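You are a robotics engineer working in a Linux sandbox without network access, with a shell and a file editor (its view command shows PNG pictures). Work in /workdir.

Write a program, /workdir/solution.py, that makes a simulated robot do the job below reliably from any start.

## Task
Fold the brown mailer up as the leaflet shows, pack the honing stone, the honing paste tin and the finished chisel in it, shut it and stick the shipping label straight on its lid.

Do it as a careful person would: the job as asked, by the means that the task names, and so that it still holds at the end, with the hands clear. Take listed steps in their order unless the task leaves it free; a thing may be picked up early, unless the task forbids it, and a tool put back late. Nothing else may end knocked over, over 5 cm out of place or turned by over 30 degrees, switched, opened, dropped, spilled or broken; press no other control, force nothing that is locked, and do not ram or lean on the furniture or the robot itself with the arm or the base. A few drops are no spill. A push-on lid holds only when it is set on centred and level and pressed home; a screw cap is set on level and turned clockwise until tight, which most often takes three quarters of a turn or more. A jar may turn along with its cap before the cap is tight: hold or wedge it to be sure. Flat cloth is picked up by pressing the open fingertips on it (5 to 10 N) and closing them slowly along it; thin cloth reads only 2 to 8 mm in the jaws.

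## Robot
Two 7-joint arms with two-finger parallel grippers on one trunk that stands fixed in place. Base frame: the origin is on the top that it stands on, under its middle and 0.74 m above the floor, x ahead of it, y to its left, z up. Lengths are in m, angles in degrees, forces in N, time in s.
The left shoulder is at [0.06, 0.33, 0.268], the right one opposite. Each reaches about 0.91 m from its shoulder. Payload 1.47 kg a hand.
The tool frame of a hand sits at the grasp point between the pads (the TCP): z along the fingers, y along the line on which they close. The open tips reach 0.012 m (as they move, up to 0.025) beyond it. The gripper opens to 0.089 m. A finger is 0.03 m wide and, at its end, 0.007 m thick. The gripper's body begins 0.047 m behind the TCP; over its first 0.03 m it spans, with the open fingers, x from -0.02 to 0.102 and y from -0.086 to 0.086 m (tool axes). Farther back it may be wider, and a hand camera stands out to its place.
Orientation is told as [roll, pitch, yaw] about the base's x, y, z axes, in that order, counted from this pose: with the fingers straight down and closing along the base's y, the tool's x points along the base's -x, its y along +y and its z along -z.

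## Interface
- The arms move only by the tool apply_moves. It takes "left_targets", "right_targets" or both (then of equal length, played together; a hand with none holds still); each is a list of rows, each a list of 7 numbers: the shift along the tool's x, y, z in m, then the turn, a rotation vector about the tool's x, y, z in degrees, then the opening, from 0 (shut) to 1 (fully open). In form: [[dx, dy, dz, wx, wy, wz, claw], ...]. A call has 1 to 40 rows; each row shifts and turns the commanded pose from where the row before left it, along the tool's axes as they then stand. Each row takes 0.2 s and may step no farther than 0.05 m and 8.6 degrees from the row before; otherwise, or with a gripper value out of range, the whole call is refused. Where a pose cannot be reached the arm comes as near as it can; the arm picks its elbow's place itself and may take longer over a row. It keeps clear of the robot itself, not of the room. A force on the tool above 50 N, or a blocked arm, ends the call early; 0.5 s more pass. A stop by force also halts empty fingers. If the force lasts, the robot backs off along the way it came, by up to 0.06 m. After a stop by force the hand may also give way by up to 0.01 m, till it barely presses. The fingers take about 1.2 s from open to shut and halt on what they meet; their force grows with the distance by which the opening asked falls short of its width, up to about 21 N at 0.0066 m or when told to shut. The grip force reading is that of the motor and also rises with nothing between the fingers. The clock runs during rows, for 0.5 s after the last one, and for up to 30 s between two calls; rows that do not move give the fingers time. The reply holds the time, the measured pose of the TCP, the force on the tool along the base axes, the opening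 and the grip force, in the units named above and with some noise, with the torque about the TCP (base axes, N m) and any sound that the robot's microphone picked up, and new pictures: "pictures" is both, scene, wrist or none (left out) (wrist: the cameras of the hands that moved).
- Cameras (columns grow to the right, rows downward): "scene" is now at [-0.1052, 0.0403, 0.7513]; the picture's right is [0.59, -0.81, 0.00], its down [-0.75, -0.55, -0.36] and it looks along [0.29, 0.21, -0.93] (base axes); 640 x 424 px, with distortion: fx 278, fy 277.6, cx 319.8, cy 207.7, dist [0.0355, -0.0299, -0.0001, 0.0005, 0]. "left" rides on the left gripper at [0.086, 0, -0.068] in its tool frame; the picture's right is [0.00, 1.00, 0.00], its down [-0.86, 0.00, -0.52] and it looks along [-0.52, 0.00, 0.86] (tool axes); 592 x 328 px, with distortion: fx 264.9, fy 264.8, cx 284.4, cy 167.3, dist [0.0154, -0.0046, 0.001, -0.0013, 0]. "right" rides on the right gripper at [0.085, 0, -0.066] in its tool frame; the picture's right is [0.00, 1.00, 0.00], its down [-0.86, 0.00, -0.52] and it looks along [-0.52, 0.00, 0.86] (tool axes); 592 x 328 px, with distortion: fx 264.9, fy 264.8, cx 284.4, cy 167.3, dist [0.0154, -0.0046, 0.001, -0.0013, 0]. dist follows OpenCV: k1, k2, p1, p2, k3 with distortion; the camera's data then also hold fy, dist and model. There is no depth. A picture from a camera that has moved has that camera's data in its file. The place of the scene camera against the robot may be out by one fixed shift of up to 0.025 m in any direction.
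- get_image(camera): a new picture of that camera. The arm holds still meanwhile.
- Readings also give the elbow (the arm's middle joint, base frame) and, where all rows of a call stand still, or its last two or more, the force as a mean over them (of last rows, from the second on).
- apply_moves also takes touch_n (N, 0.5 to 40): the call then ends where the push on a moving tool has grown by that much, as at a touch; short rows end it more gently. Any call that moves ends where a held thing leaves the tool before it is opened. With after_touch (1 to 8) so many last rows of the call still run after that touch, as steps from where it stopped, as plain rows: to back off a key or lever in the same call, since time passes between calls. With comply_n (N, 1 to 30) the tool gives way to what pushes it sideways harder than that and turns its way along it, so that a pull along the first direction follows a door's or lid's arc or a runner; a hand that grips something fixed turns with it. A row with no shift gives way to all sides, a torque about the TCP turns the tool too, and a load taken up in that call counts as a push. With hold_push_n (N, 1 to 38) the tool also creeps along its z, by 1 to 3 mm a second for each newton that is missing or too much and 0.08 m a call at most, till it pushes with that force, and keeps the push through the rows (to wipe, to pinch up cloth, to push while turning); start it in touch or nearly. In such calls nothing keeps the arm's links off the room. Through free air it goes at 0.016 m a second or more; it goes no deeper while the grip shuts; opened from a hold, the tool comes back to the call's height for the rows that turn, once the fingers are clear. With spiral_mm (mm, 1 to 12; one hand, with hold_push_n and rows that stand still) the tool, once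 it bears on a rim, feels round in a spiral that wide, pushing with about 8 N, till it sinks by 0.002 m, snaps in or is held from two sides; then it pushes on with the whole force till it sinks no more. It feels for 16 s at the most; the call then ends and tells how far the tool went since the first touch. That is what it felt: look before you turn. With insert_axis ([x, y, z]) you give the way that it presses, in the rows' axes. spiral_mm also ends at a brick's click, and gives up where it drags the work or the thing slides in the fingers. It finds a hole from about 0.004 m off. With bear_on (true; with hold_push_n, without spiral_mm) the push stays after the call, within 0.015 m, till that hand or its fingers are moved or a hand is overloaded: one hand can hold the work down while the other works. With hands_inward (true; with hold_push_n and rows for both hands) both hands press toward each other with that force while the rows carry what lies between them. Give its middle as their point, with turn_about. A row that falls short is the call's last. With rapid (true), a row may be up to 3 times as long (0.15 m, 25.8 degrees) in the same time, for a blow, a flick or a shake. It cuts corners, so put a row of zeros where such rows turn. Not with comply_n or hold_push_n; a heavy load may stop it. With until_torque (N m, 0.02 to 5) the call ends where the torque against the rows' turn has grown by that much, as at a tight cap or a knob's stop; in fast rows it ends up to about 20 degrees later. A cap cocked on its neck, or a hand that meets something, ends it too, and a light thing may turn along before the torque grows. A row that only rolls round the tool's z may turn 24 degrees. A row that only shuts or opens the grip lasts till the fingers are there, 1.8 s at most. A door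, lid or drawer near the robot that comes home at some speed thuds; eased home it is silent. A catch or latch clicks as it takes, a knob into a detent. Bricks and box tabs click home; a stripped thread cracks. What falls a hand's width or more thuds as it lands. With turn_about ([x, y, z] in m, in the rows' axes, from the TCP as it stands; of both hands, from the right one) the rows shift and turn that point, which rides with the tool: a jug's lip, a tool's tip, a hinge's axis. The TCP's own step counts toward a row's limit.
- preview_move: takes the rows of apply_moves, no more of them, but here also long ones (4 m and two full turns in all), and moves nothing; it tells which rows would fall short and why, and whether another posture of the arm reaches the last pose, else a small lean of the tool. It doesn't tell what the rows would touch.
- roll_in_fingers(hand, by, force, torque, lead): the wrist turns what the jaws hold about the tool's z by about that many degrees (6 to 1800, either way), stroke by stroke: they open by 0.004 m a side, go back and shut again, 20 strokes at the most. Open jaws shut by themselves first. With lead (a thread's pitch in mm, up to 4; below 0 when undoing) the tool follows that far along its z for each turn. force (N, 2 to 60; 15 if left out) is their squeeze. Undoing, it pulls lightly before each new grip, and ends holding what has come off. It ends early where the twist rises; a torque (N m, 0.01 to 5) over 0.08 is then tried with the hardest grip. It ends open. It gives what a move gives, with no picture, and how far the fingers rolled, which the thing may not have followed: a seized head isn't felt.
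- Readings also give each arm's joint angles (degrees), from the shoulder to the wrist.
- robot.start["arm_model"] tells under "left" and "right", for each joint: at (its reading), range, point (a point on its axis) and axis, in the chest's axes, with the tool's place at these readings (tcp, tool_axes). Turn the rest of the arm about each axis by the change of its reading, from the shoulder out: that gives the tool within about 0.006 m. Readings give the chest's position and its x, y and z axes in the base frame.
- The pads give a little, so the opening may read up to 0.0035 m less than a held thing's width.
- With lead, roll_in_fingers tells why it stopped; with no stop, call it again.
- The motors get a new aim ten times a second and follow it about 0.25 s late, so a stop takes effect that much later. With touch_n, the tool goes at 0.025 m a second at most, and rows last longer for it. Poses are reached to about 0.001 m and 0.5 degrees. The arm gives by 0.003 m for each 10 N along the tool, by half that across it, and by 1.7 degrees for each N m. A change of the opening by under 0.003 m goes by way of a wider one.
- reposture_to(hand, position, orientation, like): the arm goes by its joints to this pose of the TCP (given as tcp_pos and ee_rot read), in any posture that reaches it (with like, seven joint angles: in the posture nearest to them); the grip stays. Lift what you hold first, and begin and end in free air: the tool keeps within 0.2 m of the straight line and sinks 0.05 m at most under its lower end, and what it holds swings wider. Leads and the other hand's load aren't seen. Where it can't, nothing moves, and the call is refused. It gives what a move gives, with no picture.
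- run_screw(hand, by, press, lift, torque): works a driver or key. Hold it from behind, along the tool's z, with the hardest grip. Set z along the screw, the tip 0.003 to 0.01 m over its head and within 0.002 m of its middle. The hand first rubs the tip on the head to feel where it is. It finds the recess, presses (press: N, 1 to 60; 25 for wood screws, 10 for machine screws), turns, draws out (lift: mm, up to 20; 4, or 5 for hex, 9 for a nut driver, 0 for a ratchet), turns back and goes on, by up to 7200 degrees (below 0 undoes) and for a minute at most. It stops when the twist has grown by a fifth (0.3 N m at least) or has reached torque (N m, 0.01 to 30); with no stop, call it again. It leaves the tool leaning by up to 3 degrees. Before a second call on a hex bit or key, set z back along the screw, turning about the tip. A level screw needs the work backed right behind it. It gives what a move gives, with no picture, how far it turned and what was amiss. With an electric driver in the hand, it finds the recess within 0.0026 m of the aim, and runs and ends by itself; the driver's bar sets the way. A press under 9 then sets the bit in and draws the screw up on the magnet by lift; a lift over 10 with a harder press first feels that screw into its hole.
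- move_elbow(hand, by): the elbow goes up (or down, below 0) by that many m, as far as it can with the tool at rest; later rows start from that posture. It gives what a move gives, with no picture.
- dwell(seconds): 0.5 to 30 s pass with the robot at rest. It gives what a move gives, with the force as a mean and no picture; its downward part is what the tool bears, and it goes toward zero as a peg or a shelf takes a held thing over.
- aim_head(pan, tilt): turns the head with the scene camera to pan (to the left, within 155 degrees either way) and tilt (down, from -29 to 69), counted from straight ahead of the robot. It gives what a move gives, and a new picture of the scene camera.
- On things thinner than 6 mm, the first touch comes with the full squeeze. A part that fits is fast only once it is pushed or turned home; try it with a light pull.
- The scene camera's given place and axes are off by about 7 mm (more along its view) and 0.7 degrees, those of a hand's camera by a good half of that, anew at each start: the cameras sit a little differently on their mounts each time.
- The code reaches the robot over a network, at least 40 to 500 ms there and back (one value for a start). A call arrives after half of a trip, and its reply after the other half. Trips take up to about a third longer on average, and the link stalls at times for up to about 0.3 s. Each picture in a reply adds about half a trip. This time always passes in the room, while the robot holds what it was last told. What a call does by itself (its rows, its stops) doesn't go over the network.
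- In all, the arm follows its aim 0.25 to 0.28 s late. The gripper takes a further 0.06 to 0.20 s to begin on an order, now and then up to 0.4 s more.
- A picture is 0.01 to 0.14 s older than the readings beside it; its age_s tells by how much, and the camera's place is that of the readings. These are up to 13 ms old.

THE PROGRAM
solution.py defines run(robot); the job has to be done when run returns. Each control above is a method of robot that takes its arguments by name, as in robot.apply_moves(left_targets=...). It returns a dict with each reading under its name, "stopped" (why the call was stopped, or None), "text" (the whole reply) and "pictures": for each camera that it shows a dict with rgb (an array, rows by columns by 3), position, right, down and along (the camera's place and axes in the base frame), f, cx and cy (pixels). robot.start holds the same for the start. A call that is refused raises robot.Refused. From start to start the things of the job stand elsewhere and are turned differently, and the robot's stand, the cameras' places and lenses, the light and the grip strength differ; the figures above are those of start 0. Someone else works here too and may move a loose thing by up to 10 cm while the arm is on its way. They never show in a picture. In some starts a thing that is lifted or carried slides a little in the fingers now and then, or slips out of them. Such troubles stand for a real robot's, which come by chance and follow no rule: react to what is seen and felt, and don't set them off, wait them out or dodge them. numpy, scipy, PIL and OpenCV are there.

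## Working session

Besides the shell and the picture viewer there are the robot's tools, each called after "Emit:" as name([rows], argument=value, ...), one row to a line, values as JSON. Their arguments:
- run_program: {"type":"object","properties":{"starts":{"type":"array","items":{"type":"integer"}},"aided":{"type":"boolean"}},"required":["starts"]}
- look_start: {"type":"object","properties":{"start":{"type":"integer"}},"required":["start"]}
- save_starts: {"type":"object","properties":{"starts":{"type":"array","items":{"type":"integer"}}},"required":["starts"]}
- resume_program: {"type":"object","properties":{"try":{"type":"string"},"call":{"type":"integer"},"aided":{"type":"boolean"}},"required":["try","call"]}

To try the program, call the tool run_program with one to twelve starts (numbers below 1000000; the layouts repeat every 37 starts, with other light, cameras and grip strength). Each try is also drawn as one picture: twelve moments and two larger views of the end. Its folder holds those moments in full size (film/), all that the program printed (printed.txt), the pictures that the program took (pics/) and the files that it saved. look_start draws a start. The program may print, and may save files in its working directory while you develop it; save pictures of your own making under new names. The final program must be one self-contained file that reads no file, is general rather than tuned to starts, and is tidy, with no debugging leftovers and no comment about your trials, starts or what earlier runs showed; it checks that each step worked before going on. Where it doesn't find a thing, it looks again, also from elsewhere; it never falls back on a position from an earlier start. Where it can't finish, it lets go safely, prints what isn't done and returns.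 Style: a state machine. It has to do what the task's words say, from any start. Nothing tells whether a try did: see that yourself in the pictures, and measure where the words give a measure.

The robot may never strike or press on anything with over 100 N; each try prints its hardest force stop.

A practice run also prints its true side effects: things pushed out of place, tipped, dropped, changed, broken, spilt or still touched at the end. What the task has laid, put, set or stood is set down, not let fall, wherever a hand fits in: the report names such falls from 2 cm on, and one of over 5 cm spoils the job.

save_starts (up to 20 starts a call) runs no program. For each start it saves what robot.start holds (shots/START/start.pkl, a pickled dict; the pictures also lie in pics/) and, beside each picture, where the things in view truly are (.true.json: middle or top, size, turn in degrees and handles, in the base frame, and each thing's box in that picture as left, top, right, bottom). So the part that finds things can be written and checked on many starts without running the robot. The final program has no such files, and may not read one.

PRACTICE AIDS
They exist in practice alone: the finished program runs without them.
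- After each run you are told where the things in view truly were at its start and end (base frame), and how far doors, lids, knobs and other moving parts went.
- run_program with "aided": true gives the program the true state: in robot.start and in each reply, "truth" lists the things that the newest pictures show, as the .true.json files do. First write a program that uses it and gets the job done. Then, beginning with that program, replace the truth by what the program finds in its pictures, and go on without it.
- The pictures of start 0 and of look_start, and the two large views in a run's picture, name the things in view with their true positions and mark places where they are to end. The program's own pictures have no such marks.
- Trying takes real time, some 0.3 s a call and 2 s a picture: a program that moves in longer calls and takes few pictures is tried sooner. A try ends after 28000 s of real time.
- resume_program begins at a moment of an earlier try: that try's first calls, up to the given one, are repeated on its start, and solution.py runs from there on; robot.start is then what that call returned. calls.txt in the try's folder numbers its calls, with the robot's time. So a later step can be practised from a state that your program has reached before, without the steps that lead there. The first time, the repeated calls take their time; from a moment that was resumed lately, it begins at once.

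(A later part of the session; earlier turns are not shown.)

```bash
cd /workdir; cat src/e_fold.py src/c_paths.py
```

```text
# ---------------------------------------------------------------- folding

EAR_SET = 74                        # an ear that rests at this fold lets its side come up
WING_SET = 78                       # and a wing at this fold goes into the tray
ROLLED_WIDTH = 0.0112               # of a side between the fingers, with its tabs in their slots
SEATED_HEIGHT = 0.0695              # of the fingertips on a side that is home


class Folding:
    """The steps of the leaflet up to the open tray."""

    def pry(self, hand, crease, outward):
        """Bends up the front wall as it lies flat: the flank of the shut fingers presses on its cut edge and takes it along."""
        rig = self.rig
        start = tip_at(crease + (WALL + 0.021) * outward + 0.011 * UP, tool_axes(outward), 0)
        self.reach(hand, "edge", [start, moved(start, 0.03 * UP - 0.035 * outward)], back=0.03)
        rig.shift(hand, -0.0135 * UP, touch_n=2, step=0.004)
        floor = rig.pose(hand)[0][2]
        for _ in range(6):
            before = rig.pose(hand)[0]
            hover = rig.aim[hand][0] + (floor + 0.0004 - before[2]) * UP
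            felt = rig.move(hand, [(hover,), (hover - 0.009 * outward,)], touch_n=2.5, step=0.002)
            if felt and (before - rig.pose(hand)[0]) @ outward < 0.0012:
                break
        else:
            raise Failed("the edge of the card was not felt")
        for force in (8, 13):
            rig.push(hand, STILL * 3, -outward - 0.2 * UP, force)
        seated = rig.aim[hand][0] - arc(outward, 0, WALL)
        rig.push(hand, [(seated + arc(outward, a, WALL),) for a in np.linspace(4, 40, 10)], -arc(outward, 13, 1), 13)
        rig.shift(hand, arc(outward, 0, WALL + 0.012) - arc(outward, 40, WALL) * vec(1, 1, 0), step=0.015)

    def raise_front_wall(self):
        rig, side = self.rig, self.front_side
        hand, holder = near_hand(side), near_hand(-side)
        self.stand_by(hand)
        self.hold_down(holder, "base", on_base(self.box, side, self.base_lean), 26, 6 * self.box.x)
        box = self.look()
        if box.folds["front"] < 10:
            self.pry(hand, box.on("base", FRONT, 0.028 * side), box.x)
            box = self.look({"front": 16})
            if box.folds["front"] < 8:
                raise Failed("the front wall did not come up")
        way = scoop_path(box, side)
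        self.reach(hand, "front wall", way + carrying_path(on_front_wall(box, side, 65), box, self.places["lift"][0]), 0.3)
        rig.move(hand, way[1:2] + STILL, step=0.005)
        rig.move(hand, way[2:], step=0.01)
        rig.move(hand, [on_front_wall(box, side, 65, 0.2)], step=0.004)
        rig.set_grip(hand, 0)
        if rig.width(hand) < 0.0015:
            raise Failed("the front wall was not caught")
        self.box = box.folded({"front": 65})
        self.stand_by(holder)
        self.look({"front": 65})

    def start_back_wall(self):
        """Breaks the back crease: the base is tipped up by its front wall while the lid is held flat."""
        rig, side = self.rig, self.front_side
        hand, holder = near_hand(side), near_hand(-side)
        self.stand_by(holder)
        if not self.holds(hand, "front wall"):
            self.grasp(hand, "front wall", [on_front_wall(self.box, side, self.box.folds["front"], 0.4)])
            rig.move(hand, [on_front_wall(self.box, side, 65)])
            self.look({"front": 65})
        self.bring("lift", side)
        box = self.box
        rig.move(hand, [on_front_wall(box, side, angle) for angle in (72, 80, 88, 95, 102, 94, 86, 78, 70, 65)])
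        self.reach(holder, "lid", [backed(on_flat_lid(box, -side), 0.015)], back=0.2)
        rig.move(holder, [on_flat_lid(box, -side)], step=0.005)
        rig.move(hand, [base_lifted(box, side, tilt) for tilt in (*np.linspace(0, 90, 16), *np.linspace(90, 42, 7))])
        self.let_go(holder)
        rig.move(hand, [base_lifted(box, side, tilt) for tilt in np.linspace(42, 0, 7)])
        self.stand_by(holder)
        self.look(STARTED | {"front": 65})
        self.bring("front")
        self.let_go(hand)
        self.look(STARTED)

    def hold_blank(self, stage):
        """Holds the blank down by one side. Gives that side and the free hand."""
        side = self.places[stage][1]
        hand, holder = near_hand(-side), near_hand(side)
        if self.astray(stage):
            self.bring(stage, -side)
        if not self.holds(holder, "flat side"):
            if not self.holds(hand, "front wall"):
                self.stand_by(hand)
            self.hold_down(holder, "flat side", on_flat_side(self.look(), side), 18)
        self.stand_by(hand)
        self.look()
        return side, hand

    def right_mailer(self):
        """Brings the tipped mailer back down on its base, and goes on holding it."""
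        stage = self.stages_left()[0]
        side = self.places[stage][1] * (1 if self.try_number % 2 else -1)
        hand, way = near_hand(side), righting_path(self.box, side)
        self.stand_by(other(hand))
        self.reach(hand, "air", way)
        self.rig.move(hand, way, step=0.012)
        self.box = self.box.rocked(0)
        self.engage(hand, "flat side", back=0.05)
        self.rig.press(hand, 18)
        self.look()

    def crease_front_wall(self):
        """Lays the wall right over and presses its crease, so that it stays upright."""
        side, hand = self.hold_blank("front")
        rig, way = self.rig, front_path(self.box, side)
        self.reach(hand, "wall", way)
        self.unsettle(*both_sides({"front ear": 0}))
        rig.move(hand, way[:-1], step=0.015)
        for force in (20, 27, 31, 35, 38):
            short = way[-1][0] - rig.pose(hand)[0]
            if short[2] > -0.002:
                break
            rig.push(hand, STILL * 4, short * vec(1, 1, 0) + 2 * short[2] * UP, force)
        rig.move(hand, way[-2:4:-1])
        self.stand_by(hand)
        self.look(both_sides({"front": 90, "front ear": -34}))

    def raise_back_wall(self):
        side, hand = self.hold_blank("back")
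        rig, box = self.rig, self.box
        way = back_path(box, side)
        self.reach(hand, "wall", way, back=0.03)
        rig.move(hand, way[:21], step=0.02)
        rig.move(hand, way[21:], step=0.01)
        rig.move(hand, way[20:3:-1], step=0.03)
        self.let_go(other(hand))
        rig.shift(hand, -0.02 * box.x)
        self.box = box.folded({"back": 66, "lid": 13})
        self.stand_by(other(hand), hand)
        self.look({"back": 66, "lid": 13})

    def fold_ears(self, side):
        rig, hand = self.rig, near_hand(side)
        self.bring(("ears", side), -side)
        for end, name in ((-1, ("back ear", side)), (1, ("front ear", side))):
            if self.box.folds[name] < EAR_SET:
                way = ear_path(self.box, end, side)
                self.reach(hand, "ear", [backed(way[0], 0.05), *way], back=0.065)
                self.unsettle(name)
                rig.move(hand, way + STILL, step=0.02)
                rig.move(hand, way[:-10:-1])
                self.let_go(hand)
                if self.look({name: 88, "back": 52}).folds[name] >= EAR_SET:
                    self.settle({name: self.box.folds[name]})

    def take_back_ear(self, side):
        """Draws the back wall upright by that ear."""
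        rig, hand, box = self.rig, near_hand(side), self.box
        way = [on_back_ear(box, side, back) for back in np.linspace(box.folds["back"], 84, 7)]
        self.grasp(hand, "back ear", [on_back_ear(box, side, box.folds["back"], 0.33), *way], 0.33)
        rig.move(hand, way)
        self.look({"back": 84})

    def bend_lid_back(self, side):
        """Takes the lid's wings out of the way of the sides. That slews the mailer, so the other hand sets it straight."""
        hand, way = near_hand(side), lid_back_path(self.box, side)
        self.reach(hand, "lid", way, back=0.04)
        self.rig.move(hand, way + way[-2::-1], step=0.03)
        self.let_go(hand)
        self.look({"lid": -14, "back": 84})
        self.carry(other(hand), self.places["sides"][0])

    def fold_side(self, side):
        """The other hand holds the back wall upright for the first side, and the first side for the second."""
        rig, hand, holder = self.rig, near_hand(side), near_hand(-side)
        self.bring("sides")
        if not self.holds(holder, "side wall"):
            self.stand_by(hand, holder)
            self.look()
            if self.is_rolled(-side):
                self.grasp(holder, "side wall", [on_side_wall(self.box, -side, 0.35)])
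            else:
                self.take_back_ear(-side)
        if self.box.folds["lid"] > -7:
            self.bend_lid_back(side)
        box = self.box
        way = side_path(box, side)
        self.unsettle(*side_panels(side))
        if box.folds["outer", side] < 15:
            below = under_side(box, side)
            self.reach(hand, "side", [moved(below, 0.03 * side * box.y + 0.004 * UP), *way])
            lift = [turned(rig.aim[holder], box.on("base", 0, -side * SIDE), turn(side * box.x, tilt)) for tilt in np.linspace(0, 10, 6)]
            rig.move(holder, lift)
            rig.move(hand, [below], step=0.015)
            rig.together({holder: lift[::-1], hand: [(below[0] + (way[0][0] - below[0]) * part,) for part in np.linspace(0, 1, 6) ** 2]})
        else:
            self.reach(hand, "side", way)
        rig.move(hand, way[:11], step=0.02)
        self.engage(hand, "side", 0.72, 0.08)
        box = self.look({("outer", side): 89} | {(kind, side): max(8, box.folds[kind, side]) for kind in ("top", "inner")})
        way = side_path(box, side)
        if rig.move(hand, way[11:], step=0.015, touch_n=18):
            raise Failed("a side would not roll in")
        shut = on_side_wall(box, side)
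        rig.move(hand, [(way[-1][0] + (shut[0] - way[-1][0]) * part, None, way[-1][2] * (1 - part))
                        for part in (0.2, 0.4, 0.6, 0.8, 1)] + STILL * 3)
        self.engage(hand, "side wall", 0.3, 0.075)
        for force in (8, 14, 20):
            if rig.width(hand) > ROLLED_WIDTH:
                rig.push(hand, STILL * 6, side * box.y, force)
        if rig.width(hand) > ROLLED_WIDTH:
            raise Failed("the tabs of a side did not reach their slots")
        self.settle({("outer", side): 90, ("top", side): 74, ("inner", side): 106, ("front ear", side): 90, ("back ear", side): 90,
                     "front": 89, "back": 84})
        if not self.is_rolled(-side):
            self.let_go(holder)
            rig.lift_elbow(hand)
        self.look()

    def is_rolled(self, side):
        return self.box.folds["outer", side] > 80 and self.box.folds["top", side] + self.box.folds["inner", side] > 160

    def hold_tray(self, side, stage):
        """Presses on the top of that side, which also takes its tabs home."""
        hand = near_hand(side)
        self.bring(stage)
        if not self.holds(hand, "side top"):
            if not self.holds(other(hand), "side wall") and not self.holds(other(hand), "side top"):
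                self.stand_by(other(hand))
            self.let_go(hand)
            self.hold_down(hand, "side top", on_side_top(self.look(), side), 22)
            if self.rig.tip(hand)[2] > SEATED_HEIGHT:
                self.unsettle(*side_panels(side))
                raise Failed("a side would not go home")
            self.settle({("outer", side): 90, ("top", side): 84, ("inner", side): 95})
            self.stand_by(other(hand))
        return self.look()

    def fold_wing(self, side):
        rig, hand, box = self.rig, near_hand(side), self.hold_tray(-side, ("wing", side))
        name, upright = ("wing", side), 90 - box.folds["back"]
        self.unsettle(name)
        if box.folds[name] < 45:
            way = [on_wing(box, side, upright, angle) for angle in (*np.linspace(box.folds[name], 125, 17), *np.linspace(125, 68, 8))]
            self.grasp(hand, "wing", [on_wing(box, side, (box.folds["lid"] + upright) / 2, box.folds[name], 0.55), *way])
            rig.move(hand, way)
            self.let_go(hand)
            box = self.look({name: 62, "lid": -1})
        way = pinch_path(box, side)
        self.reach(hand, "wing", [moved(way[0], 0.03 * side * box.y), *way], 0.6, 0.03)
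        rig.move(hand, way + STILL * 4, step=0.01)
        rig.move(hand, way[:1:-1] + [(way[0][0] + 0.02 * side * box.y,)])
        self.box = box.folded({name: 87})
        self.stand_by(hand)
        if self.look({name: 85, "lid": -5}).folds[name] >= WING_SET:
            self.settle({name: 87})

    def fold_tuck(self):
        side = self.places["tuck"][1]
        rig, hand, box = self.rig, near_hand(side), self.hold_tray(-side, "tuck")
        lid, tuck = box.folds["lid"], box.folds["tuck"]
        self.unsettle("tuck")
        way = [on_tuck(box, side, *at) for at in (*keyframes([(lid, tuck + 10), (-48, 55), (-52, 104)], 15),
                                                  *keyframes([(-52, 104), (-20, 55)], 6))]
        self.grasp(hand, "tuck", [on_tuck(box, side, lid, tuck + (90 - box.folds["back"] - lid) / 2, 0.6), *way])
        rig.move(hand, way)
        self.box = box.folded({"lid": -17, "tuck": 52})
        self.stand_by(hand, other(hand))
        self.look({"lid": -17, "tuck": 52})


# ---------------------------------------------------------------- where the hands go on the mailer

def both_sides(folds):
    """Folds by panel; a name that both sides have stands for both."""
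    return {name: angle for name in PANELS for kind, angle in folds.items() if kind in (name, name[0])}


def side_panels(side):
    return [(kind, side) for kind in ("outer", "top", "inner")]


STARTED = {"front": 47, "back": 24, "lid": 8}               # how the card comes to rest after each stage
WALLS_UP = both_sides({"front": 89, "back": 66, "lid": 4, "front ear": -30})
EARS_IN = WALLS_UP | both_sides({"back": 52, "front ear": 88, "back ear": 89})
TRAY = EARS_IN | both_sides({"back": 84, "lid": -14, "outer": 90, "top": 84, "inner": 95})
OPEN = TRAY | both_sides({"lid": -17, "wing": 87, "tuck": 52})
SHUT = OPEN | {"back": 87, "lid": 94, "tuck": 90}
SIDE_X = 0.014                      # where along a side wall the fingers work


def on_base(box, side, lean):
    """The hand that holds the base down while the one on that side raises the front wall."""
    return tip_at(box.at(-0.018, (0.008 - 0.001 * lean) * side), tool_axes(side * box.y, -side * box.y, lean), 0)


def scoop_path(box, side):
    """The outer finger slips under the front wall's edge and lifts it."""
    crease, axes = box.on("base", FRONT, 0.06 * side), tool_axes(-side * box.y, box.x, 25)
    tips = [crease + (WALL + ahead) * box.x + 0.002 * UP for ahead in (0.008, -0.003)]
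    tips += [crease + arc(box.x, angle, WALL, CARD / 2) + depth * axes[:, 2] for angle, depth in
             ((14, 0.007), (22, 0.008), (30, 0.01), (40, 0.014), (50, 0.021), (58, 0.028), (63, 0.033))]
    return [tip_at(tip, axes, 0.33, box.x) for tip in tips]


def on_front_wall(box, side, angle, grip=0.0):
    """A hand that has the front wall, at that angle, between its fingers."""
    return tip_at(box.on("base", FRONT, 0.06 * side) + arc(box.x, angle, 0.03),
                  tool_axes(-side * box.y, box.x, 90 - angle), grip)


def base_lifted(box, side, tilt):
    """That hand, as it tips the base up about the back crease."""
    place, axes, grip = turned(on_front_wall(box, side, 65 - tilt * 2 / 3), box.on("base", BACK, 0), turn(-box.y, tilt))
    return place + 0.003 * sin(tilt) * UP, axes, grip


def on_flat_lid(box, side):
    return tip_at(box.at(-0.15, 0.07 * side, 0.005), tool_axes(side * box.y, side * box.y, 12), 0)


def on_flat_side(box, side):
    return tip_at(box.at(0.003, 0.185 * side), tool_axes(box.x, side * box.y, 39), 0)


def righting_path(box, side):
    """The same hand brings a mailer that has tipped over back down by that side."""
    axes, clear = on_flat_side(box, side)[1], 1 + 22 / box.folds["back"]
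    return [box.rocked(part).against(("inner", side), 0.01, 0.195 * side, axes, face=1) for part in np.linspace(clear, 6 / box.folds["back"], 8)]


def front_path(box, side):
    """A finger lays the front wall over the base; the last waypoint is that of a firm crease."""
    rows = np.vstack([keyframes([(min(box.folds["front"] - 10, 70), 0.036), (85, 0.046), (120, 0.05), (140, 0.054)], 16), (160, 0.055)])
    return [box.folded({"front": angle}).against("front", FRONT + reach, 0.088 * side, tool_axes(box.x)) for angle, reach in rows]


def back_path(box, side):
    """A finger lifts the lid by that wing, and slides down it to lay the back wall over the base."""
    axes, rest, way = tool_axes(side * box.y), box.folds["back"], []
    for back, lid, reach, y in keyframes([(rest - 8, box.folds["lid"] - 3, 0.115, 0.131), ((rest + 85) / 2, 13, 0.146, 0.131),
                                          (85, 17, 0.15, 0.131), (107, 20, 0.14, 0.126), (120, 12, 0.1, 0.104),
                                          (131, 4, 0.066, 0.088), (142, 0, 0.054, 0.085)], 25):
        name = ("wing", side) if y > WING + 0.007 else "lid" if reach > WALL else "back"
        way.append(box.folded({"back": back, "lid": lid}).against(name, BACK - reach, y * side, axes))
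    return way


def holding(box, side, angle, grip=0.0):
    """The hand on that side when it holds the front wall, at that angle, out of the other hand's way."""
    return tip_at(box.on("base", FRONT, 0.03 * side) + arc(box.x, angle, 0.024),
                  turn(box.y, 90 - angle) @ tool_axes(side * box.y, side * box.y, 22), grip)


def carrying_path(grip, box, goal):
    """A hand with that grip on the mailer slides it to goal."""
    return [moved(turned(grip, box.centre, turn(UP, (goal.facing - box.facing) * part)), (goal.centre - box.centre) * part)
            for part in np.linspace(0, 1, 6)]


def ear_path(box, end, side):
    """A finger turns an ear right round; at the back the hand leans out of the way of the lid and its wing."""
    name, way = ("front ear" if end > 0 else "back ear", side), []
    table = [(0, 90, 14), (168, 90, 14)] if end > 0 else [(0, 90, 47), (45, 90, 44), (88, 85, 30), (132, 75, 18), (176, 60, 16)]
    for angle, bearing, lean in keyframes(table, 21):
        axes = tool_axes(box.x, cos(bearing) * box.x + sin(bearing) * side * box.y, lean)
        way.append(box.folded({name: angle}).against(name, end * 0.087, side * (EAR + 0.04), axes))
    behind = 0.014 + 0.057 * sin(max(0, -box.folds[name]))
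    return [(way[0][0] + end * behind * box.x, *way[0][1:])] + way


def on_back_ear(box, side, back, grip=0.0):
    """A hand that has that ear between its fingers, with the back wall at that angle."""
    bent = box.folded({"back": back, ("back ear", side): 90})
    rotation = bent.frame(("back ear", side))[0]
    axes = framed(side * rotation[:, 1], rotation[:, 0]) @ turn(EY, -31)
    return tip_at(bent.on(("back ear", side), BACK - 0.02, side * (EAR + 0.033)), axes, grip)


def under_side(box, side):
    return tip_at(box.at(SIDE_X, side * (SIDE_REACH - 0.019), 0.02), tool_axes(box.x, side * box.y, 45), 0)


def side_path(box, side):
    """The inner finger lifts the side, lays it over the ears and rolls its end down, while the outer one backs the wall."""
    way, inward, names = [], -side * box.y, side_panels(side)
    least = np.minimum(vec(*(box.folds[name] for name in names)) - (20, 4, 4), (88, 70, 20))
    for *folds, reach, lean, grip in keyframes([
            (14, 6, 6, 0.04, 45, 0), (50, 8, 8, 0.04, 42, 0), (88, 10, 10, 0.04, 32, 0.3),
            (91, 45, 15, 0.041, 30, 0.72), (91, 70, 20, 0.041, 26, 0.72)], 21):
        bent, grip = box.folded(dict(zip(names, np.maximum(folds, least)))), max(grip, np.interp(least[1], (10, 45), (0, 0.72)))
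        way.append(bent.against(("inner", side), SIDE_X, side * (INNER + reach), tool_axes(box.x, -inward, lean), grip, inward))
    for down, reach, lean in keyframes([(8, 0.043, 24), (28, 0.048, 17), (48, 0.053, 8), (66, 0.057, 0)], 16):
        bent = box.folded({("outer", side): 90, ("top", side): 90, ("inner", side): down})
        tip = bent.on(("inner", side), SIDE_X, side * (INNER + reach), -CARD / 2)
        grip = (SIDE + CARD / 2 - side * box.local(tip)[1]) / cos(lean) / SPAN
        way.append(tip_at(tip, tool_axes(box.x, -inward, lean), grip, inward))
    return way


def on_side_wall(box, side, grip=0.1):
    """A hand that has a rolled side between its fingers."""
    return tip_at(box.at(SIDE_X, side * EAR, 0.011), tool_axes(box.x), grip)


def on_side_top(box, side):
    return tip_at(box.at(SIDE_X, side * EAR, 0.066), tool_axes(box.x, side * box.y, 10), 0)


def lid_back_path(box, side):
    return [box.folded({"lid": angle}).against("tuck", -0.278, 0.045 * side, tool_axes(box.x), face=1)
            for angle in np.linspace(box.folds["lid"] + 8, -42, 9)]


def on_wing(box, side, lid, angle, grip=0.0):
    bent = box.folded({"lid": lid, ("wing", side): angle})
    rotation = bent.frame(("wing", side))[0]
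    return tip_at(bent.on(("wing", side), -0.198, side * 0.132), framed(side * rotation[:, 1], rotation[:, 0]) @ turn(EY, -12), grip)


def pinch_path(box, side):
    """From the side, one finger lays the wing against the lid while the other comes to back the lid."""
    way, lid = [], box.frame("lid")[0]
    normal, axes = lid[:, 2], framed(side * box.y, lid[:, 0]) @ turn(EY, -55)
    for angle, spare in keyframes([(box.folds["wing", side] - 14, 0.014), (90, 0.012), (125, 0.004), (160, 0)], 13):
        place = box.folded({("wing", side): angle}).against(("wing", side), -0.198, side * (WING + 0.039), axes, 0.4, normal)[0]
        pad = place + tip_offset(axes, 0.4, normal)
        way.append(tip_at(pad, axes, ((pad - box.on("lid", LID, 0, -CARD / 2)) @ normal + spare) / SPAN, normal))
    return way


def on_tuck(box, side, lid, angle, grip=0.0):
    bent = box.folded({"lid": lid, "tuck": angle})
    return tip_at(bent.on("tuck", TUCK - 0.027, side * 0.03), framed(side * box.y, bent.frame("tuck")[0][:, 0]), grip)


def tuck_path(box, side, table, count):
    """A fingertip leads the tuck. Rows of the table: the lid's slope, the tuck's fold, the hand's lean."""
    return [box.folded({"lid": 180 - box.folds["back"] - slope, "tuck": tuck}).against(
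                "tuck", TUCK - 0.035, 0.01 * side, tool_axes(side * box.y, box.x, lean), 0.47, box.x)
            for slope, tuck, lean in keyframes(table, count)]


def lowering_path(box, side):
    rest, tuck = 180 - box.folds["back"] - box.folds["lid"], box.folds["tuck"]
    return tuck_path(box, side, [(rest + 6, tuck - 8, 0), (min(86, rest - 8), tuck + 10, 5), (min(58, rest - 12), 76, 14)], 11)


def entering_path(box, side, spare):
    """On from there till the tuck's edge is behind the front wall, with the finger by spare farther in than it need be."""
    slope = 180 - box.folds["back"] - box.folds["lid"]
    way = tuck_path(box.folded({"back": 90}), side, [(slope + 1, 80, 14), (min(43, slope + 1), 99, 21), (31, 109, 30), (20, 103, 28)], 16)
    return [moved(pose, -spare * part * box.x) for pose, part in zip(way, np.interp(range(16), (0, 8, 12, 15), (0, 1, 1, 0.4)))]


def on_lid(box, side, slope, lean, grip):
    """The same hand, as its other finger bears on the lid."""
    return box.folded({"back": 90, "lid": 90 - slope}).against(
        "lid", TUCK + 0.03, 0.01 * side, tool_axes(side * box.y, box.x, lean), grip, -box.x)


def backstop(box, side, behind):
    """Open fingers behind the back wall, which keep the tray from sliding."""
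    return tip_at(box.at(BACK - 0.015 - behind, 0.022 * side, 0.042), tool_axes(-box.x, -box.x + side * box.y, 17), 0.7)
```

```bash
cd /workdir; cat src/g_pack.py src/ab_arm.py
```

```text
# ---------------------------------------------------------------- packing and shutting

SIZES = {STONE: (0.1, 0.028, 0.017), TIN: (0.051, 0.051, 0.018), CHISEL: (0.17, 0.024, 0.02)}
BERTHS = {STONE: (0.004, -0.044), TIN: (-0.031, 0.032), CHISEL: (0.008, 0.0)}       # where their middles are set down
HANDLE = 0.025                      # from the chisel's middle back to where its handle is held
TIP_HEIGHT = 0.007                  # of the fingertips over the foot of what they hold


class Item:
    """One of the things to pack: the middle of its foot, and the heading of its length (the chisel's blade)."""

    def __init__(self, name, centre, facing):
        self.name, self.centre, self.facing = name, vec(*centre), facing
        self.along, (self.length, self.width, self.height) = level(facing), SIZES[name]

    def points(self):
        rim = [self.width / 2 * level(a) for a in range(0, 360, 45)] if self.name == TIN else [
            x * self.length * self.along + y * self.width * np.cross(UP, self.along)
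            for x in np.linspace(-0.5, 0.5, 9) for y in (-0.5, 0.5)]
        return self.centre + rim + self.height * UP

    def grip(self, camera, lean, spare=0.0):
        """A hand on it, with its camera toward that heading and leaning that way."""
        spot = self.centre - HANDLE * self.along * (self.name == CHISEL) - 0.008 * sin(lean) * level(camera)
        tip = spot + max(TIP_HEIGHT, 0.004 + 0.015 * sin(abs(lean))) * UP
        place, axes, snug = tip_at(tip, tool_axes(level(camera), level(camera), lean), self.width / SPAN)
        return place, axes, snug + spare

    def swing_to(self, moved_item):
        """The turn that tells this item from itself after a small move."""
        return 0.0 if self.name == TIN else wrap(moved_item.facing - self.facing, 180 if self.name == STONE else 360)

    def cameras(self):
        return range(0, 360, 30) if self.name == TIN else (self.facing, self.facing + 180)


def crossing(hand, item):
    """The cost of reaching over to the other arm's side."""
    return 0.7 * max(0, -side_of(hand) * item.centre[1])


def berthed(box, name, facing):
    return Item(name, box.at(*BERTHS[name], CARD), box.facing + facing)


class Packing:
    """Puts the three things into the tray and shuts the lid."""

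    def grip_costs(self, hand, waypoints, name, others=()):
        """How awkward each of these grips on that item is, among the rest."""
        about = self.rig.surroundings(self.feeder_points(), column(*SHOULDER[other(hand)][:2], 0.12, 0.45), *others)
        costs = np.min([self.awkwardness(hand, waypoints, about, 0.01, swivel)[0] + 0.002 * abs(swivel) for swivel in (0, 25, -25)], 0)
        rest = spatial.cKDTree(np.vstack([TRUNK] + [item.points() for item in self.items.values() if item.name != name]))
        fingers = hand_points(waypoints[0][2])[::3]
        return costs + [40 * max(0, 0.005 - rest.query(place + fingers @ axes.T)[0].min()) for place, axes, _ in waypoints]

    def plan_packing(self, item):
        """The ways to take an item straight to its berth, the best first: cost, hand, both grips and the berth."""
        box, lean, options = self.box, 10 * (item.name == TIN), []
        for camera in item.cameras():
            for facing in (90, -90) if item.name == STONE else (90,):
                goal = berthed(box, item.name, facing)
                laid = box.facing if item.name == TIN else goal.facing + camera - item.facing
                options.append((item.grip(camera, lean, 0.28), goal.grip(laid, lean, 0.1), goal))
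        plans = []
        for hand in HANDS:
            costs = self.grip_costs(hand, [option[0] for option in options], item.name, [box.points()])
            costs += self.awkwardness(hand, [option[1] for option in options], spatial.cKDTree(TRUNK), 0.004)[0]
            plans += [(cost + crossing(hand, item), hand, *option) for cost, option in zip(costs, options)]
        return sorted((plan for plan in plans if plan[0] < 0.5 + 0.3 * self.try_number), key=lambda plan: plan[0])

    def plan_shifting(self, item):
        """The same for taking it to a place where it is out of the way and easy to take up again."""
        options = [(camera, lean) for camera in item.cameras() for lean in (0, 15, -15, 28, -30, -45)]
        depots, trunk, plans = self.depots(item), self.rig.surroundings(), []
        if not depots:
            raise Failed("there is no free place for the " + item.name)
        again = np.min([self.awkwardness(hand, [depot.grip(depot.facing + way, 0, 0.28) for depot in depots], trunk, 0.02)[0]
                        + [crossing(hand, depot) for depot in depots] for hand in HANDS for way in (0, 180)], axis=0)
        for hand in HANDS:
            costs = self.grip_costs(hand, [item.grip(*option, 0.28) for option in options], item.name, [self.standing_points()])
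            costs += [0.004 * abs(lean) + crossing(hand, item) for _, lean in options]
            for choice in np.argsort(costs)[:2]:
                camera, lean = options[choice]
                laid = [depot.grip(depot.facing + camera - item.facing, lean, 0.15) for depot in depots]
                total = costs[choice] + again + self.awkwardness(hand, laid, trunk, 0.02)[0]
                total += [0.3 * np.linalg.norm(depot.centre - item.centre) + crossing(hand, depot) for depot in depots]
                plans.append((total.min(), hand, item.grip(camera, lean, 0.28), laid[total.argmin()], depots[total.argmin()]))
        return sorted(plans, key=lambda plan: plan[0])

    def hover(self, plans):
        """Brings a hand over an item by the first of these plans that has a free way, and gives that plan."""
        for plan in plans[:4]:
            _, hand, grip, *_ = plan
            self.stand_by(other(hand))
            try:
                self.reach(hand, "air", [moved(grip, 0.045 * UP), grip], back=0.03)
                return plan
            except NoWay:
                continue
        raise NoWay("no hand gets at an item")

    def take(self, name, planner):
        """Takes an item up, following it if it is moved meanwhile. Gives the hand, and where hand and item are to go."""
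        rig, hidden = self.rig, False
        for _ in range(6):
            if name not in self.items:
                break
            item = self.items[name]
            _, hand, (place, axes, grip), laid, goal = self.hover(planner(item))
            hidden = not hidden and not self.find(name, hand)       # one that shows only from afar is next taken by that
            if hidden or name not in self.items:
                continue
            seen = self.items[name]
            if np.linalg.norm(seen.centre - item.centre) > 0.015 or abs(item.swing_to(seen)) > 12:
                continue
            place, axes = turned((place + seen.centre - item.centre, axes), seen.centre, turn(UP, item.swing_to(seen)))
            rig.move(hand, [(place + 0.024 * UP, axes)])
            if not rig.move(hand, [(place,)], step=0.005, touch_n=4):
                self.engage(hand, "air", grip, 0.05)
                rig.set_grip(hand, 0)
                if 0.012 < rig.width(hand) < item.width + 0.007:
                    self.engage(hand, name, grip, 0.05)
                    rig.load[hand] = (seen.points() - seen.height / 2 * UP - place) @ axes
                    self.taken = (place, axes, grip), self.items.pop(name)
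                    self.note_obstacles()
                    rig.shift(hand, 0.035 * UP, carrying=True)
                    return hand, laid, goal
            self.let_go(hand)
            self.find(name, hand)
        raise Failed("the " + name + " could not be taken up")

    def lower(self, hand, height):
        """Lowers what a hand carries toward that height of the TCP. Tells how far above it something stopped it."""
        rig = self.rig
        for _ in range(2):
            left = rig.aim[hand][0][2] - height
            if left > 0.004:
                rig.shift(hand, -(left + 0.004) * UP, step=0.005, touch_n=4, carrying=True)
        return rig.pose(hand)[0][2] - height

    def set_down(self, hand, waypoint, goal):
        """From right above: sets the item down at goal, allowing for how it has slid in the fingers."""
        rig, (place, axes, grip), ((taken_at, taken_axes, _), item) = self.rig, waypoint, self.taken
        shift, _, seen = self.slip(item.name, hand, (item.centre - taken_at) @ taken_axes, taken_axes.T @ turn(UP, item.facing), self.snap(hand))
        if seen and abs(shift[0]) > 0.004:
            rig.shift(hand, -(axes @ shift) * vec(1, 1, 0), carrying=True)
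        above = rig.aim[hand]
        if self.lower(hand, place[2]) > 0.025:
            rig.move(hand, [above], carrying=True)
            raise Failed("the " + item.name + " met something on its way down")
        rig.set_grip(hand, grip)
        rig.load[hand] = np.zeros((0, 3))
        self.engage(hand, "air", back=0.02)
        self.items[goal.name] = goal
        rig.shift(hand, 0.04 * UP, step=0.02)

    def put_back(self, hand):
        """Sets what a hand still carries down where it came from, or else right below."""
        waypoint, item = self.taken
        if self.rig.width(hand) > 0.01:
            try:
                self.go(hand, (waypoint[0] + 0.035 * UP, waypoint[1], 0), [waypoint], carrying=True)
                self.set_down(hand, waypoint, item)
            except Failed:
                if self.rig.width(hand) > 0.01 and self.holds(hand, item.name):
                    self.lower(hand, waypoint[0][2])

    def shift_aside(self, name):
        hand, laid, goal = self.take(name, self.plan_shifting)
        self.go(hand, (laid[0] + 0.035 * UP, laid[1], 0), [laid], carrying=True)
        self.set_down(hand, laid, goal)
        self.find(name, hand)

    def pack(self, name):
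        rig = self.rig
        self.bring("finish")
        self.stand_by(*self.busy)
        try:
            hand, (place, axes, grip), goal = self.take(name, self.plan_packing)
        except NoWay:
            return self.shift_aside(name)
        forward = (0.04 - BERTHS[name][0]) * self.box.x
        self.go(hand, (place + forward + 0.085 * UP, axes, 0), [(place,)], carrying=True)
        rig.move(hand, [(place + 0.08 * UP,)], step=0.03, carrying=True)
        self.set_down(hand, (place, axes, grip), goal)
        rig.move(hand, [(place + forward + 0.08 * UP,)])
        self.find(name, hand)
        return self.look()

    def push_stone_back(self):
        """Makes room for the chisel."""
        rig, box = self.rig, self.box
        hand = next(iter(self.busy), near_hand(box.centre[1]))
        y, axes = self.packed[STONE][1] + 0.004, tool_axes(box.x)
        self.stand_by(other(hand))
        self.reach(hand, "air", [tip_at(box.at(x, y, z), axes, 0.3) for x, z in ((0.039, 0.09), (-0.014, 0.01))], back=0.02)
        rig.move(hand, [tip_at(box.at(0.039, y, 0.03), axes, 0.3)])
        rig.move(hand, [tip_at(box.at(x, y, 0.01), axes, 0.3) for x in (0.039, -0.014)], step=0.012)
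        rig.move(hand, [tip_at(box.at(x, y, z), axes, 0.3) for x, z in ((-0.005, 0.012), (0.035, 0.09))])
        self.find(STONE, hand)

    def shut(self):
        """One fingertip leads the tuck down behind the front wall; the other comes to bear on the lid and takes it home."""
        if self.box.folds["lid"] < 10:
            self.bring("finish")
        rig, side = self.rig, self.places["finish"][1]
        hand, stop = near_hand(side), near_hand(-side)
        self.stand_by(hand, stop)
        box = self.look()
        way = lowering_path(box, side)
        self.reach(hand, "tuck", [*way, on_lid(box, side, 0, 12, 0.65)])
        rig.move(hand, way, step=0.025)
        lowered = {"back": 86, "lid": max(38, box.folds["lid"] + 12), "tuck": 76}
        box = self.look(lowered)
        self.reach(stop, "back wall", [backstop(box, -side, 0.02), backstop(box, -side, 0)], back=0.08)
        self.engage(hand, "tuck")
        rig.move(stop, [backstop(box, -side, 0)], step=0.006)
        box = self.look()
        for spare in (0.004, 0.007, 0.01):
            way = entering_path(box.folded(lowered), side, spare)
            rig.move(hand, way[1 if spare < 0.005 else 8:11], step=0.02)
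            if not rig.move(hand, way[11:], step=0.01, touch_n=8):
                break
        else:
            rig.move(hand, way[10::-1] + lowering_path(box, side)[:1], step=0.02)
            raise Failed("the tuck met the front wall")
        rig.move(hand, [on_lid(box, side, *at) for at in keyframes([(20, 28, 0.47), (18, 18, 0.65), (10, 14, 0.65)], 7)], step=0.01)
        rig.move(hand, [on_lid(box, side, -4, 12, 0.65)], step=0.004, touch_n=14)
        self.let_go(hand)
        rig.move(stop, [backstop(box, -side, 0.015)])
        self.box = box.folded(SHUT)
        self.stand_by(stop, hand)
        self.look({name: SHUT[name] for name in ("back", "lid", "tuck")})


# ---------------------------------------------------------------- the arms

def column(x, y, radius, top):
    return np.array([(x + radius * cos(a), y + radius * sin(a), z)
                     for a in range(0, 360, 30) for z in np.arange(0, top, 0.025)])


TRUNK = np.vstack([column(-0.014, 0, 0.055, 0.6)] + [column(*SHOULDER[hand][:2], 0.063, 0.33) for hand in HANDS])
LEAFLET = np.array([(-0.52 - 0.4 * z, y, z) for y in np.arange(-0.5, 0.51, 0.04) for z in np.arange(0, 0.3, 0.04)])
BACK_PANEL = -0.71                  # these two are counted from the table's front edge
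HAND_BALLS, UPPER_ARM_BALLS = 16, 6


def trunk_gap(points):
    """How far points are from the feet of the mast and the arms, as seen from above."""
    feet = np.array([(-0.014, 0, 0.055), (*SHOULDER["left"][:2], 0.063), (*SHOULDER["right"][:2], 0.063)])
    return (np.linalg.norm(points[..., None, :2] - feet[:, :2], axis=-1) - feet[:, 2]).min(-1)


def hand_balls(grip):
    """Balls that enclose a hand: centre in its tool frame and radius."""
    half = grip * SPAN / 2
    pairs = [(0, half + 0.004, 0.012, 0.017), (0, half + 0.009, -0.015, 0.017), (0, half + 0.035, -0.045, 0.02),
             (0, 0.022, -0.07, 0.038), (0, 0.018, -0.125, 0.04)]
    return np.array(pairs + [(x, -y, z, r) for x, y, z, r in pairs]
                    + [(-0.04, 0, -0.1, 0.027), (0.094, 0, -0.082, 0.03), (0.06, 0, -0.105, 0.015),
                       (0, 0, -0.175, 0.045), (0, 0, -0.225, 0.045), (0, 0, -0.262, 0.045)])


def balls_gap(first, second):
    """The least distance between two sets of balls, each (centres, radii), for every posture."""
    (a, radii), (b, other_radii) = first, second
    squares = (a * a).sum(-1)[..., :, None] + (b * b).sum(-1)[..., None, :] - 2 * a @ np.swapaxes(b, -1, -2)
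    return (np.sqrt(np.abs(squares)) - radii[:, None] - other_radii).min((-2, -1))


class Arm:
    """The joints of one arm, from the robot's model of it. Angles are in radians, many postures at a time."""

    def __init__(self, hand, start):
        model, chest = start["arm_model"][hand], vec(*start["chest position"])
        self.hand, self.zero, self.limits = hand, np.radians(model["at"]), np.radians(model["range"])
        self.tool = np.c_[np.vstack([model["tool_axes"], model["tcp"] + chest]), (0, 0, 0, 1)]
        self.first_axis, self.links = unit(model["axis"][0]), []
        for point, axis in zip(model["point"] + chest, map(unit, model["axis"])):
            twist = np.vstack([np.c_[np.cross(np.eye(3), axis), np.cross(point, axis)], np.zeros(4)]).T
            self.links.append(np.vstack([twist, twist @ twist, (*point, 1), (*axis, 0)]))

    def chain(self, joints):
        """The tool's place and axes, and a point and the direction of each joint's axis."""
        changes = np.ascontiguousarray((joints - self.zero).T)
        frames, lines = np.eye(3, 4)[..., None] + np.zeros(len(joints)), []
        for link, sine, versine in zip(self.links, np.sin(changes), 1 - np.cos(changes)):
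            terms = link @ frames
            frames = frames + sine * terms[:, :4] + versine * terms[:, 4:8]
            lines.append(terms[:, 8:])
        tool = (self.tool @ frames).transpose(2, 0, 1)
        return tool[..., 3], tool[..., :3], *np.transpose(lines, (2, 3, 0, 1))

    def step(self, joints, positions, axes, free):
        """The least change of the joints toward these poses, as the robot picks it, and how far off they were."""
        at, now, points, directions = self.chain(joints)
        error = np.hstack([positions - at, 0.15 * np.cross(now, axes, axis=-2).sum(-1)])
        jacobian = np.concatenate([np.cross(directions, at[:, None] - points), 0.3 * directions], 2) * np.asarray(free)[..., None]
        change = (jacobian @ np.linalg.solve(jacobian.transpose(0, 2, 1) @ jacobian + 1e-4 * np.eye(6), error[..., None]))[..., 0]
        return change / np.maximum(1, np.abs(change).max(1, keepdims=True) / 0.5), np.linalg.norm(error, axis=1)

    def follow(self, joints, poses):
        """From each of these postures: it and those that the arm goes through on the poses, and which poses it reaches."""
        postures, reached = [joints], []
        for position, axes, *_ in poses:
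            for _ in range(8):
                change, off = self.step(joints, position[None], axes[None], np.ones(7))
                free = (joints + change > self.limits[:, 0]) & (joints + change < self.limits[:, 1])
                if not free.all():
                    change = self.step(joints, position[None], axes[None], free)[0]
                joints = np.clip(joints + change, *self.limits.T)
                if off.max() < 0.004:
                    break
            postures.append(joints)
            reached.append(off < 0.004)
        return np.stack(postures, 1), np.stack(reached, 1)

    def natural(self, positions, axes, swivel=0.0):
        """The elbow-up postures for these poses, with the upper arm turned by swivel, and how far each falls short."""
        knees = positions - 0.247 * axes[..., 2] - SHOULDER[self.hand]
        joints = np.tile(np.radians(vec(0, -10, 0, 120, 0, 70, 0)), (len(positions), 1))
        joints[:, 2] = np.radians(swivel)
        joints[:, 0] = np.arctan2(knees[:, 1], knees[:, 0]) * self.first_axis[2] - joints[:, 2]
        for number in range(11):
            if number < 5:
                _, now, _, directions = self.chain(joints)
                joints[:, 6] += np.arctan2((np.cross(now, axes, axis=-2).sum(-1) * directions[:, 6]).sum(1),
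                                           (now * axes)[..., :2].sum((1, 2)))
            change, off = self.step(joints, positions, axes, vec(1, 1, 0, 1, 1, 1, 1))
            joints += change
            joints[:, :6] = np.clip(joints[:, :6], *self.limits[:6].T)
        joints[:, 6] = wrap(joints[:, 6], 2 * np.pi)
        return joints, off

    def sample(self, ends, count):
        """Postures with the hand somewhere about and above its places in these two, the nearer ones first."""
        chance, (places, axes) = np.random.default_rng(0), self.chain(ends)[:2]
        scatter, part = np.linspace(0.3, 1, count)[:, None], np.clip(chance.uniform(-0.6, 1.6, (count, 1)), 0, 1)
        places = places[0] + (places[1] - places[0]) * part + scatter * chance.normal((0.04, 0, 0.08), 0.13, (count, 3))
        places[:, 2] = np.clip(places[:, 2], 0.06, 0.4)
        leans = Rotation.from_rotvec(scatter * chance.normal(0, 0.3, (count, 3))).as_matrix()
        joints = self.natural(places, leans @ axes[part[:, 0].round().astype(int)], chance.normal(0, 15, count))[0]
        joints[:, 6] = np.interp(chance.uniform(-0.7, 1.7, count), (0, 1), ends[:, 6])
        return joints

    def stops(self, first, last):
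        """The postures to stop at on the straight way, so that the hand's path bows little between them."""
        places = self.chain(np.linspace(first, last, 12))[0]
        bow = np.linalg.norm(places - np.linspace(places[0], places[-1], 12), axis=1).max()
        if bow < 0.14 and places[:, 2].min() > places[[0, -1], 2].min() - 0.03:
            return [last]
        return self.stops(first, (first + last) / 2) + self.stops((first + last) / 2, last)

    def balls(self, joints, grip):
        """Balls (centres, radii) that enclose the hand, then the arm from its wrist up to its shoulder."""
        at, axes, points, directions = self.chain(joints)
        shoulder, arm_end, elbow, wrist = points[:, 1], points[:, 2], points[:, 3], points[:, 4]
        forearm, aside = side_of(self.hand) * directions[:, 4], side_of(self.hand) * directions[:, 5]
        links = [(wrist, 0.05), (wrist + 0.05 * aside, 0.042), (wrist + 0.05 * aside + 0.07 * forearm, 0.035)]
        links += [(wrist + back * forearm, 0.05) for back in (0.14, 0.21, 0.27, 0.33)]
        links += [(elbow + side * 0.045 * directions[:, 3], 0.06) for side in (1, -1)]
        links += [(shoulder + (arm_end - shoulder) * part, 0.06) for part in (0.8, 0.55, 0.3)]
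        links += [(shoulder + side * 0.055 * directions[:, 1], 0.06) for side in (1, -1)]
        links += [(shoulder + (arm_end - shoulder) * 0.25 - side_of(self.hand) * 0.07 * directions[:, 1], 0.05)]
        hand = hand_balls(grip)
        centres = np.concatenate([at[:, None] + hand[:, :3] @ axes.transpose(0, 2, 1), np.stack([c for c, _ in links], 1)], 1)
        return centres, np.r_[hand[:, 3], [radius for _, radius in links]]

    def ease(self, joints, balls, edge):
        """How far postures are from the back panel and the table, from folding up the arm and from its stops."""
        centres, radii = balls[0][:, HAND_BALLS:], balls[1][HAND_BALLS:]
        stops = np.minimum(joints - self.limits[:, 0], self.limits[:, 1] - joints).min(1)
        return np.min([(centres[..., 0] - radii).min(1) - edge - BACK_PANEL, (centres[..., 2] - radii).min(1) - 0.04,
                       np.linalg.norm(centres[:, 0] - SHOULDER[self.hand], axis=1) - 0.15, 0.25 * stops - 0.01], axis=0)
```

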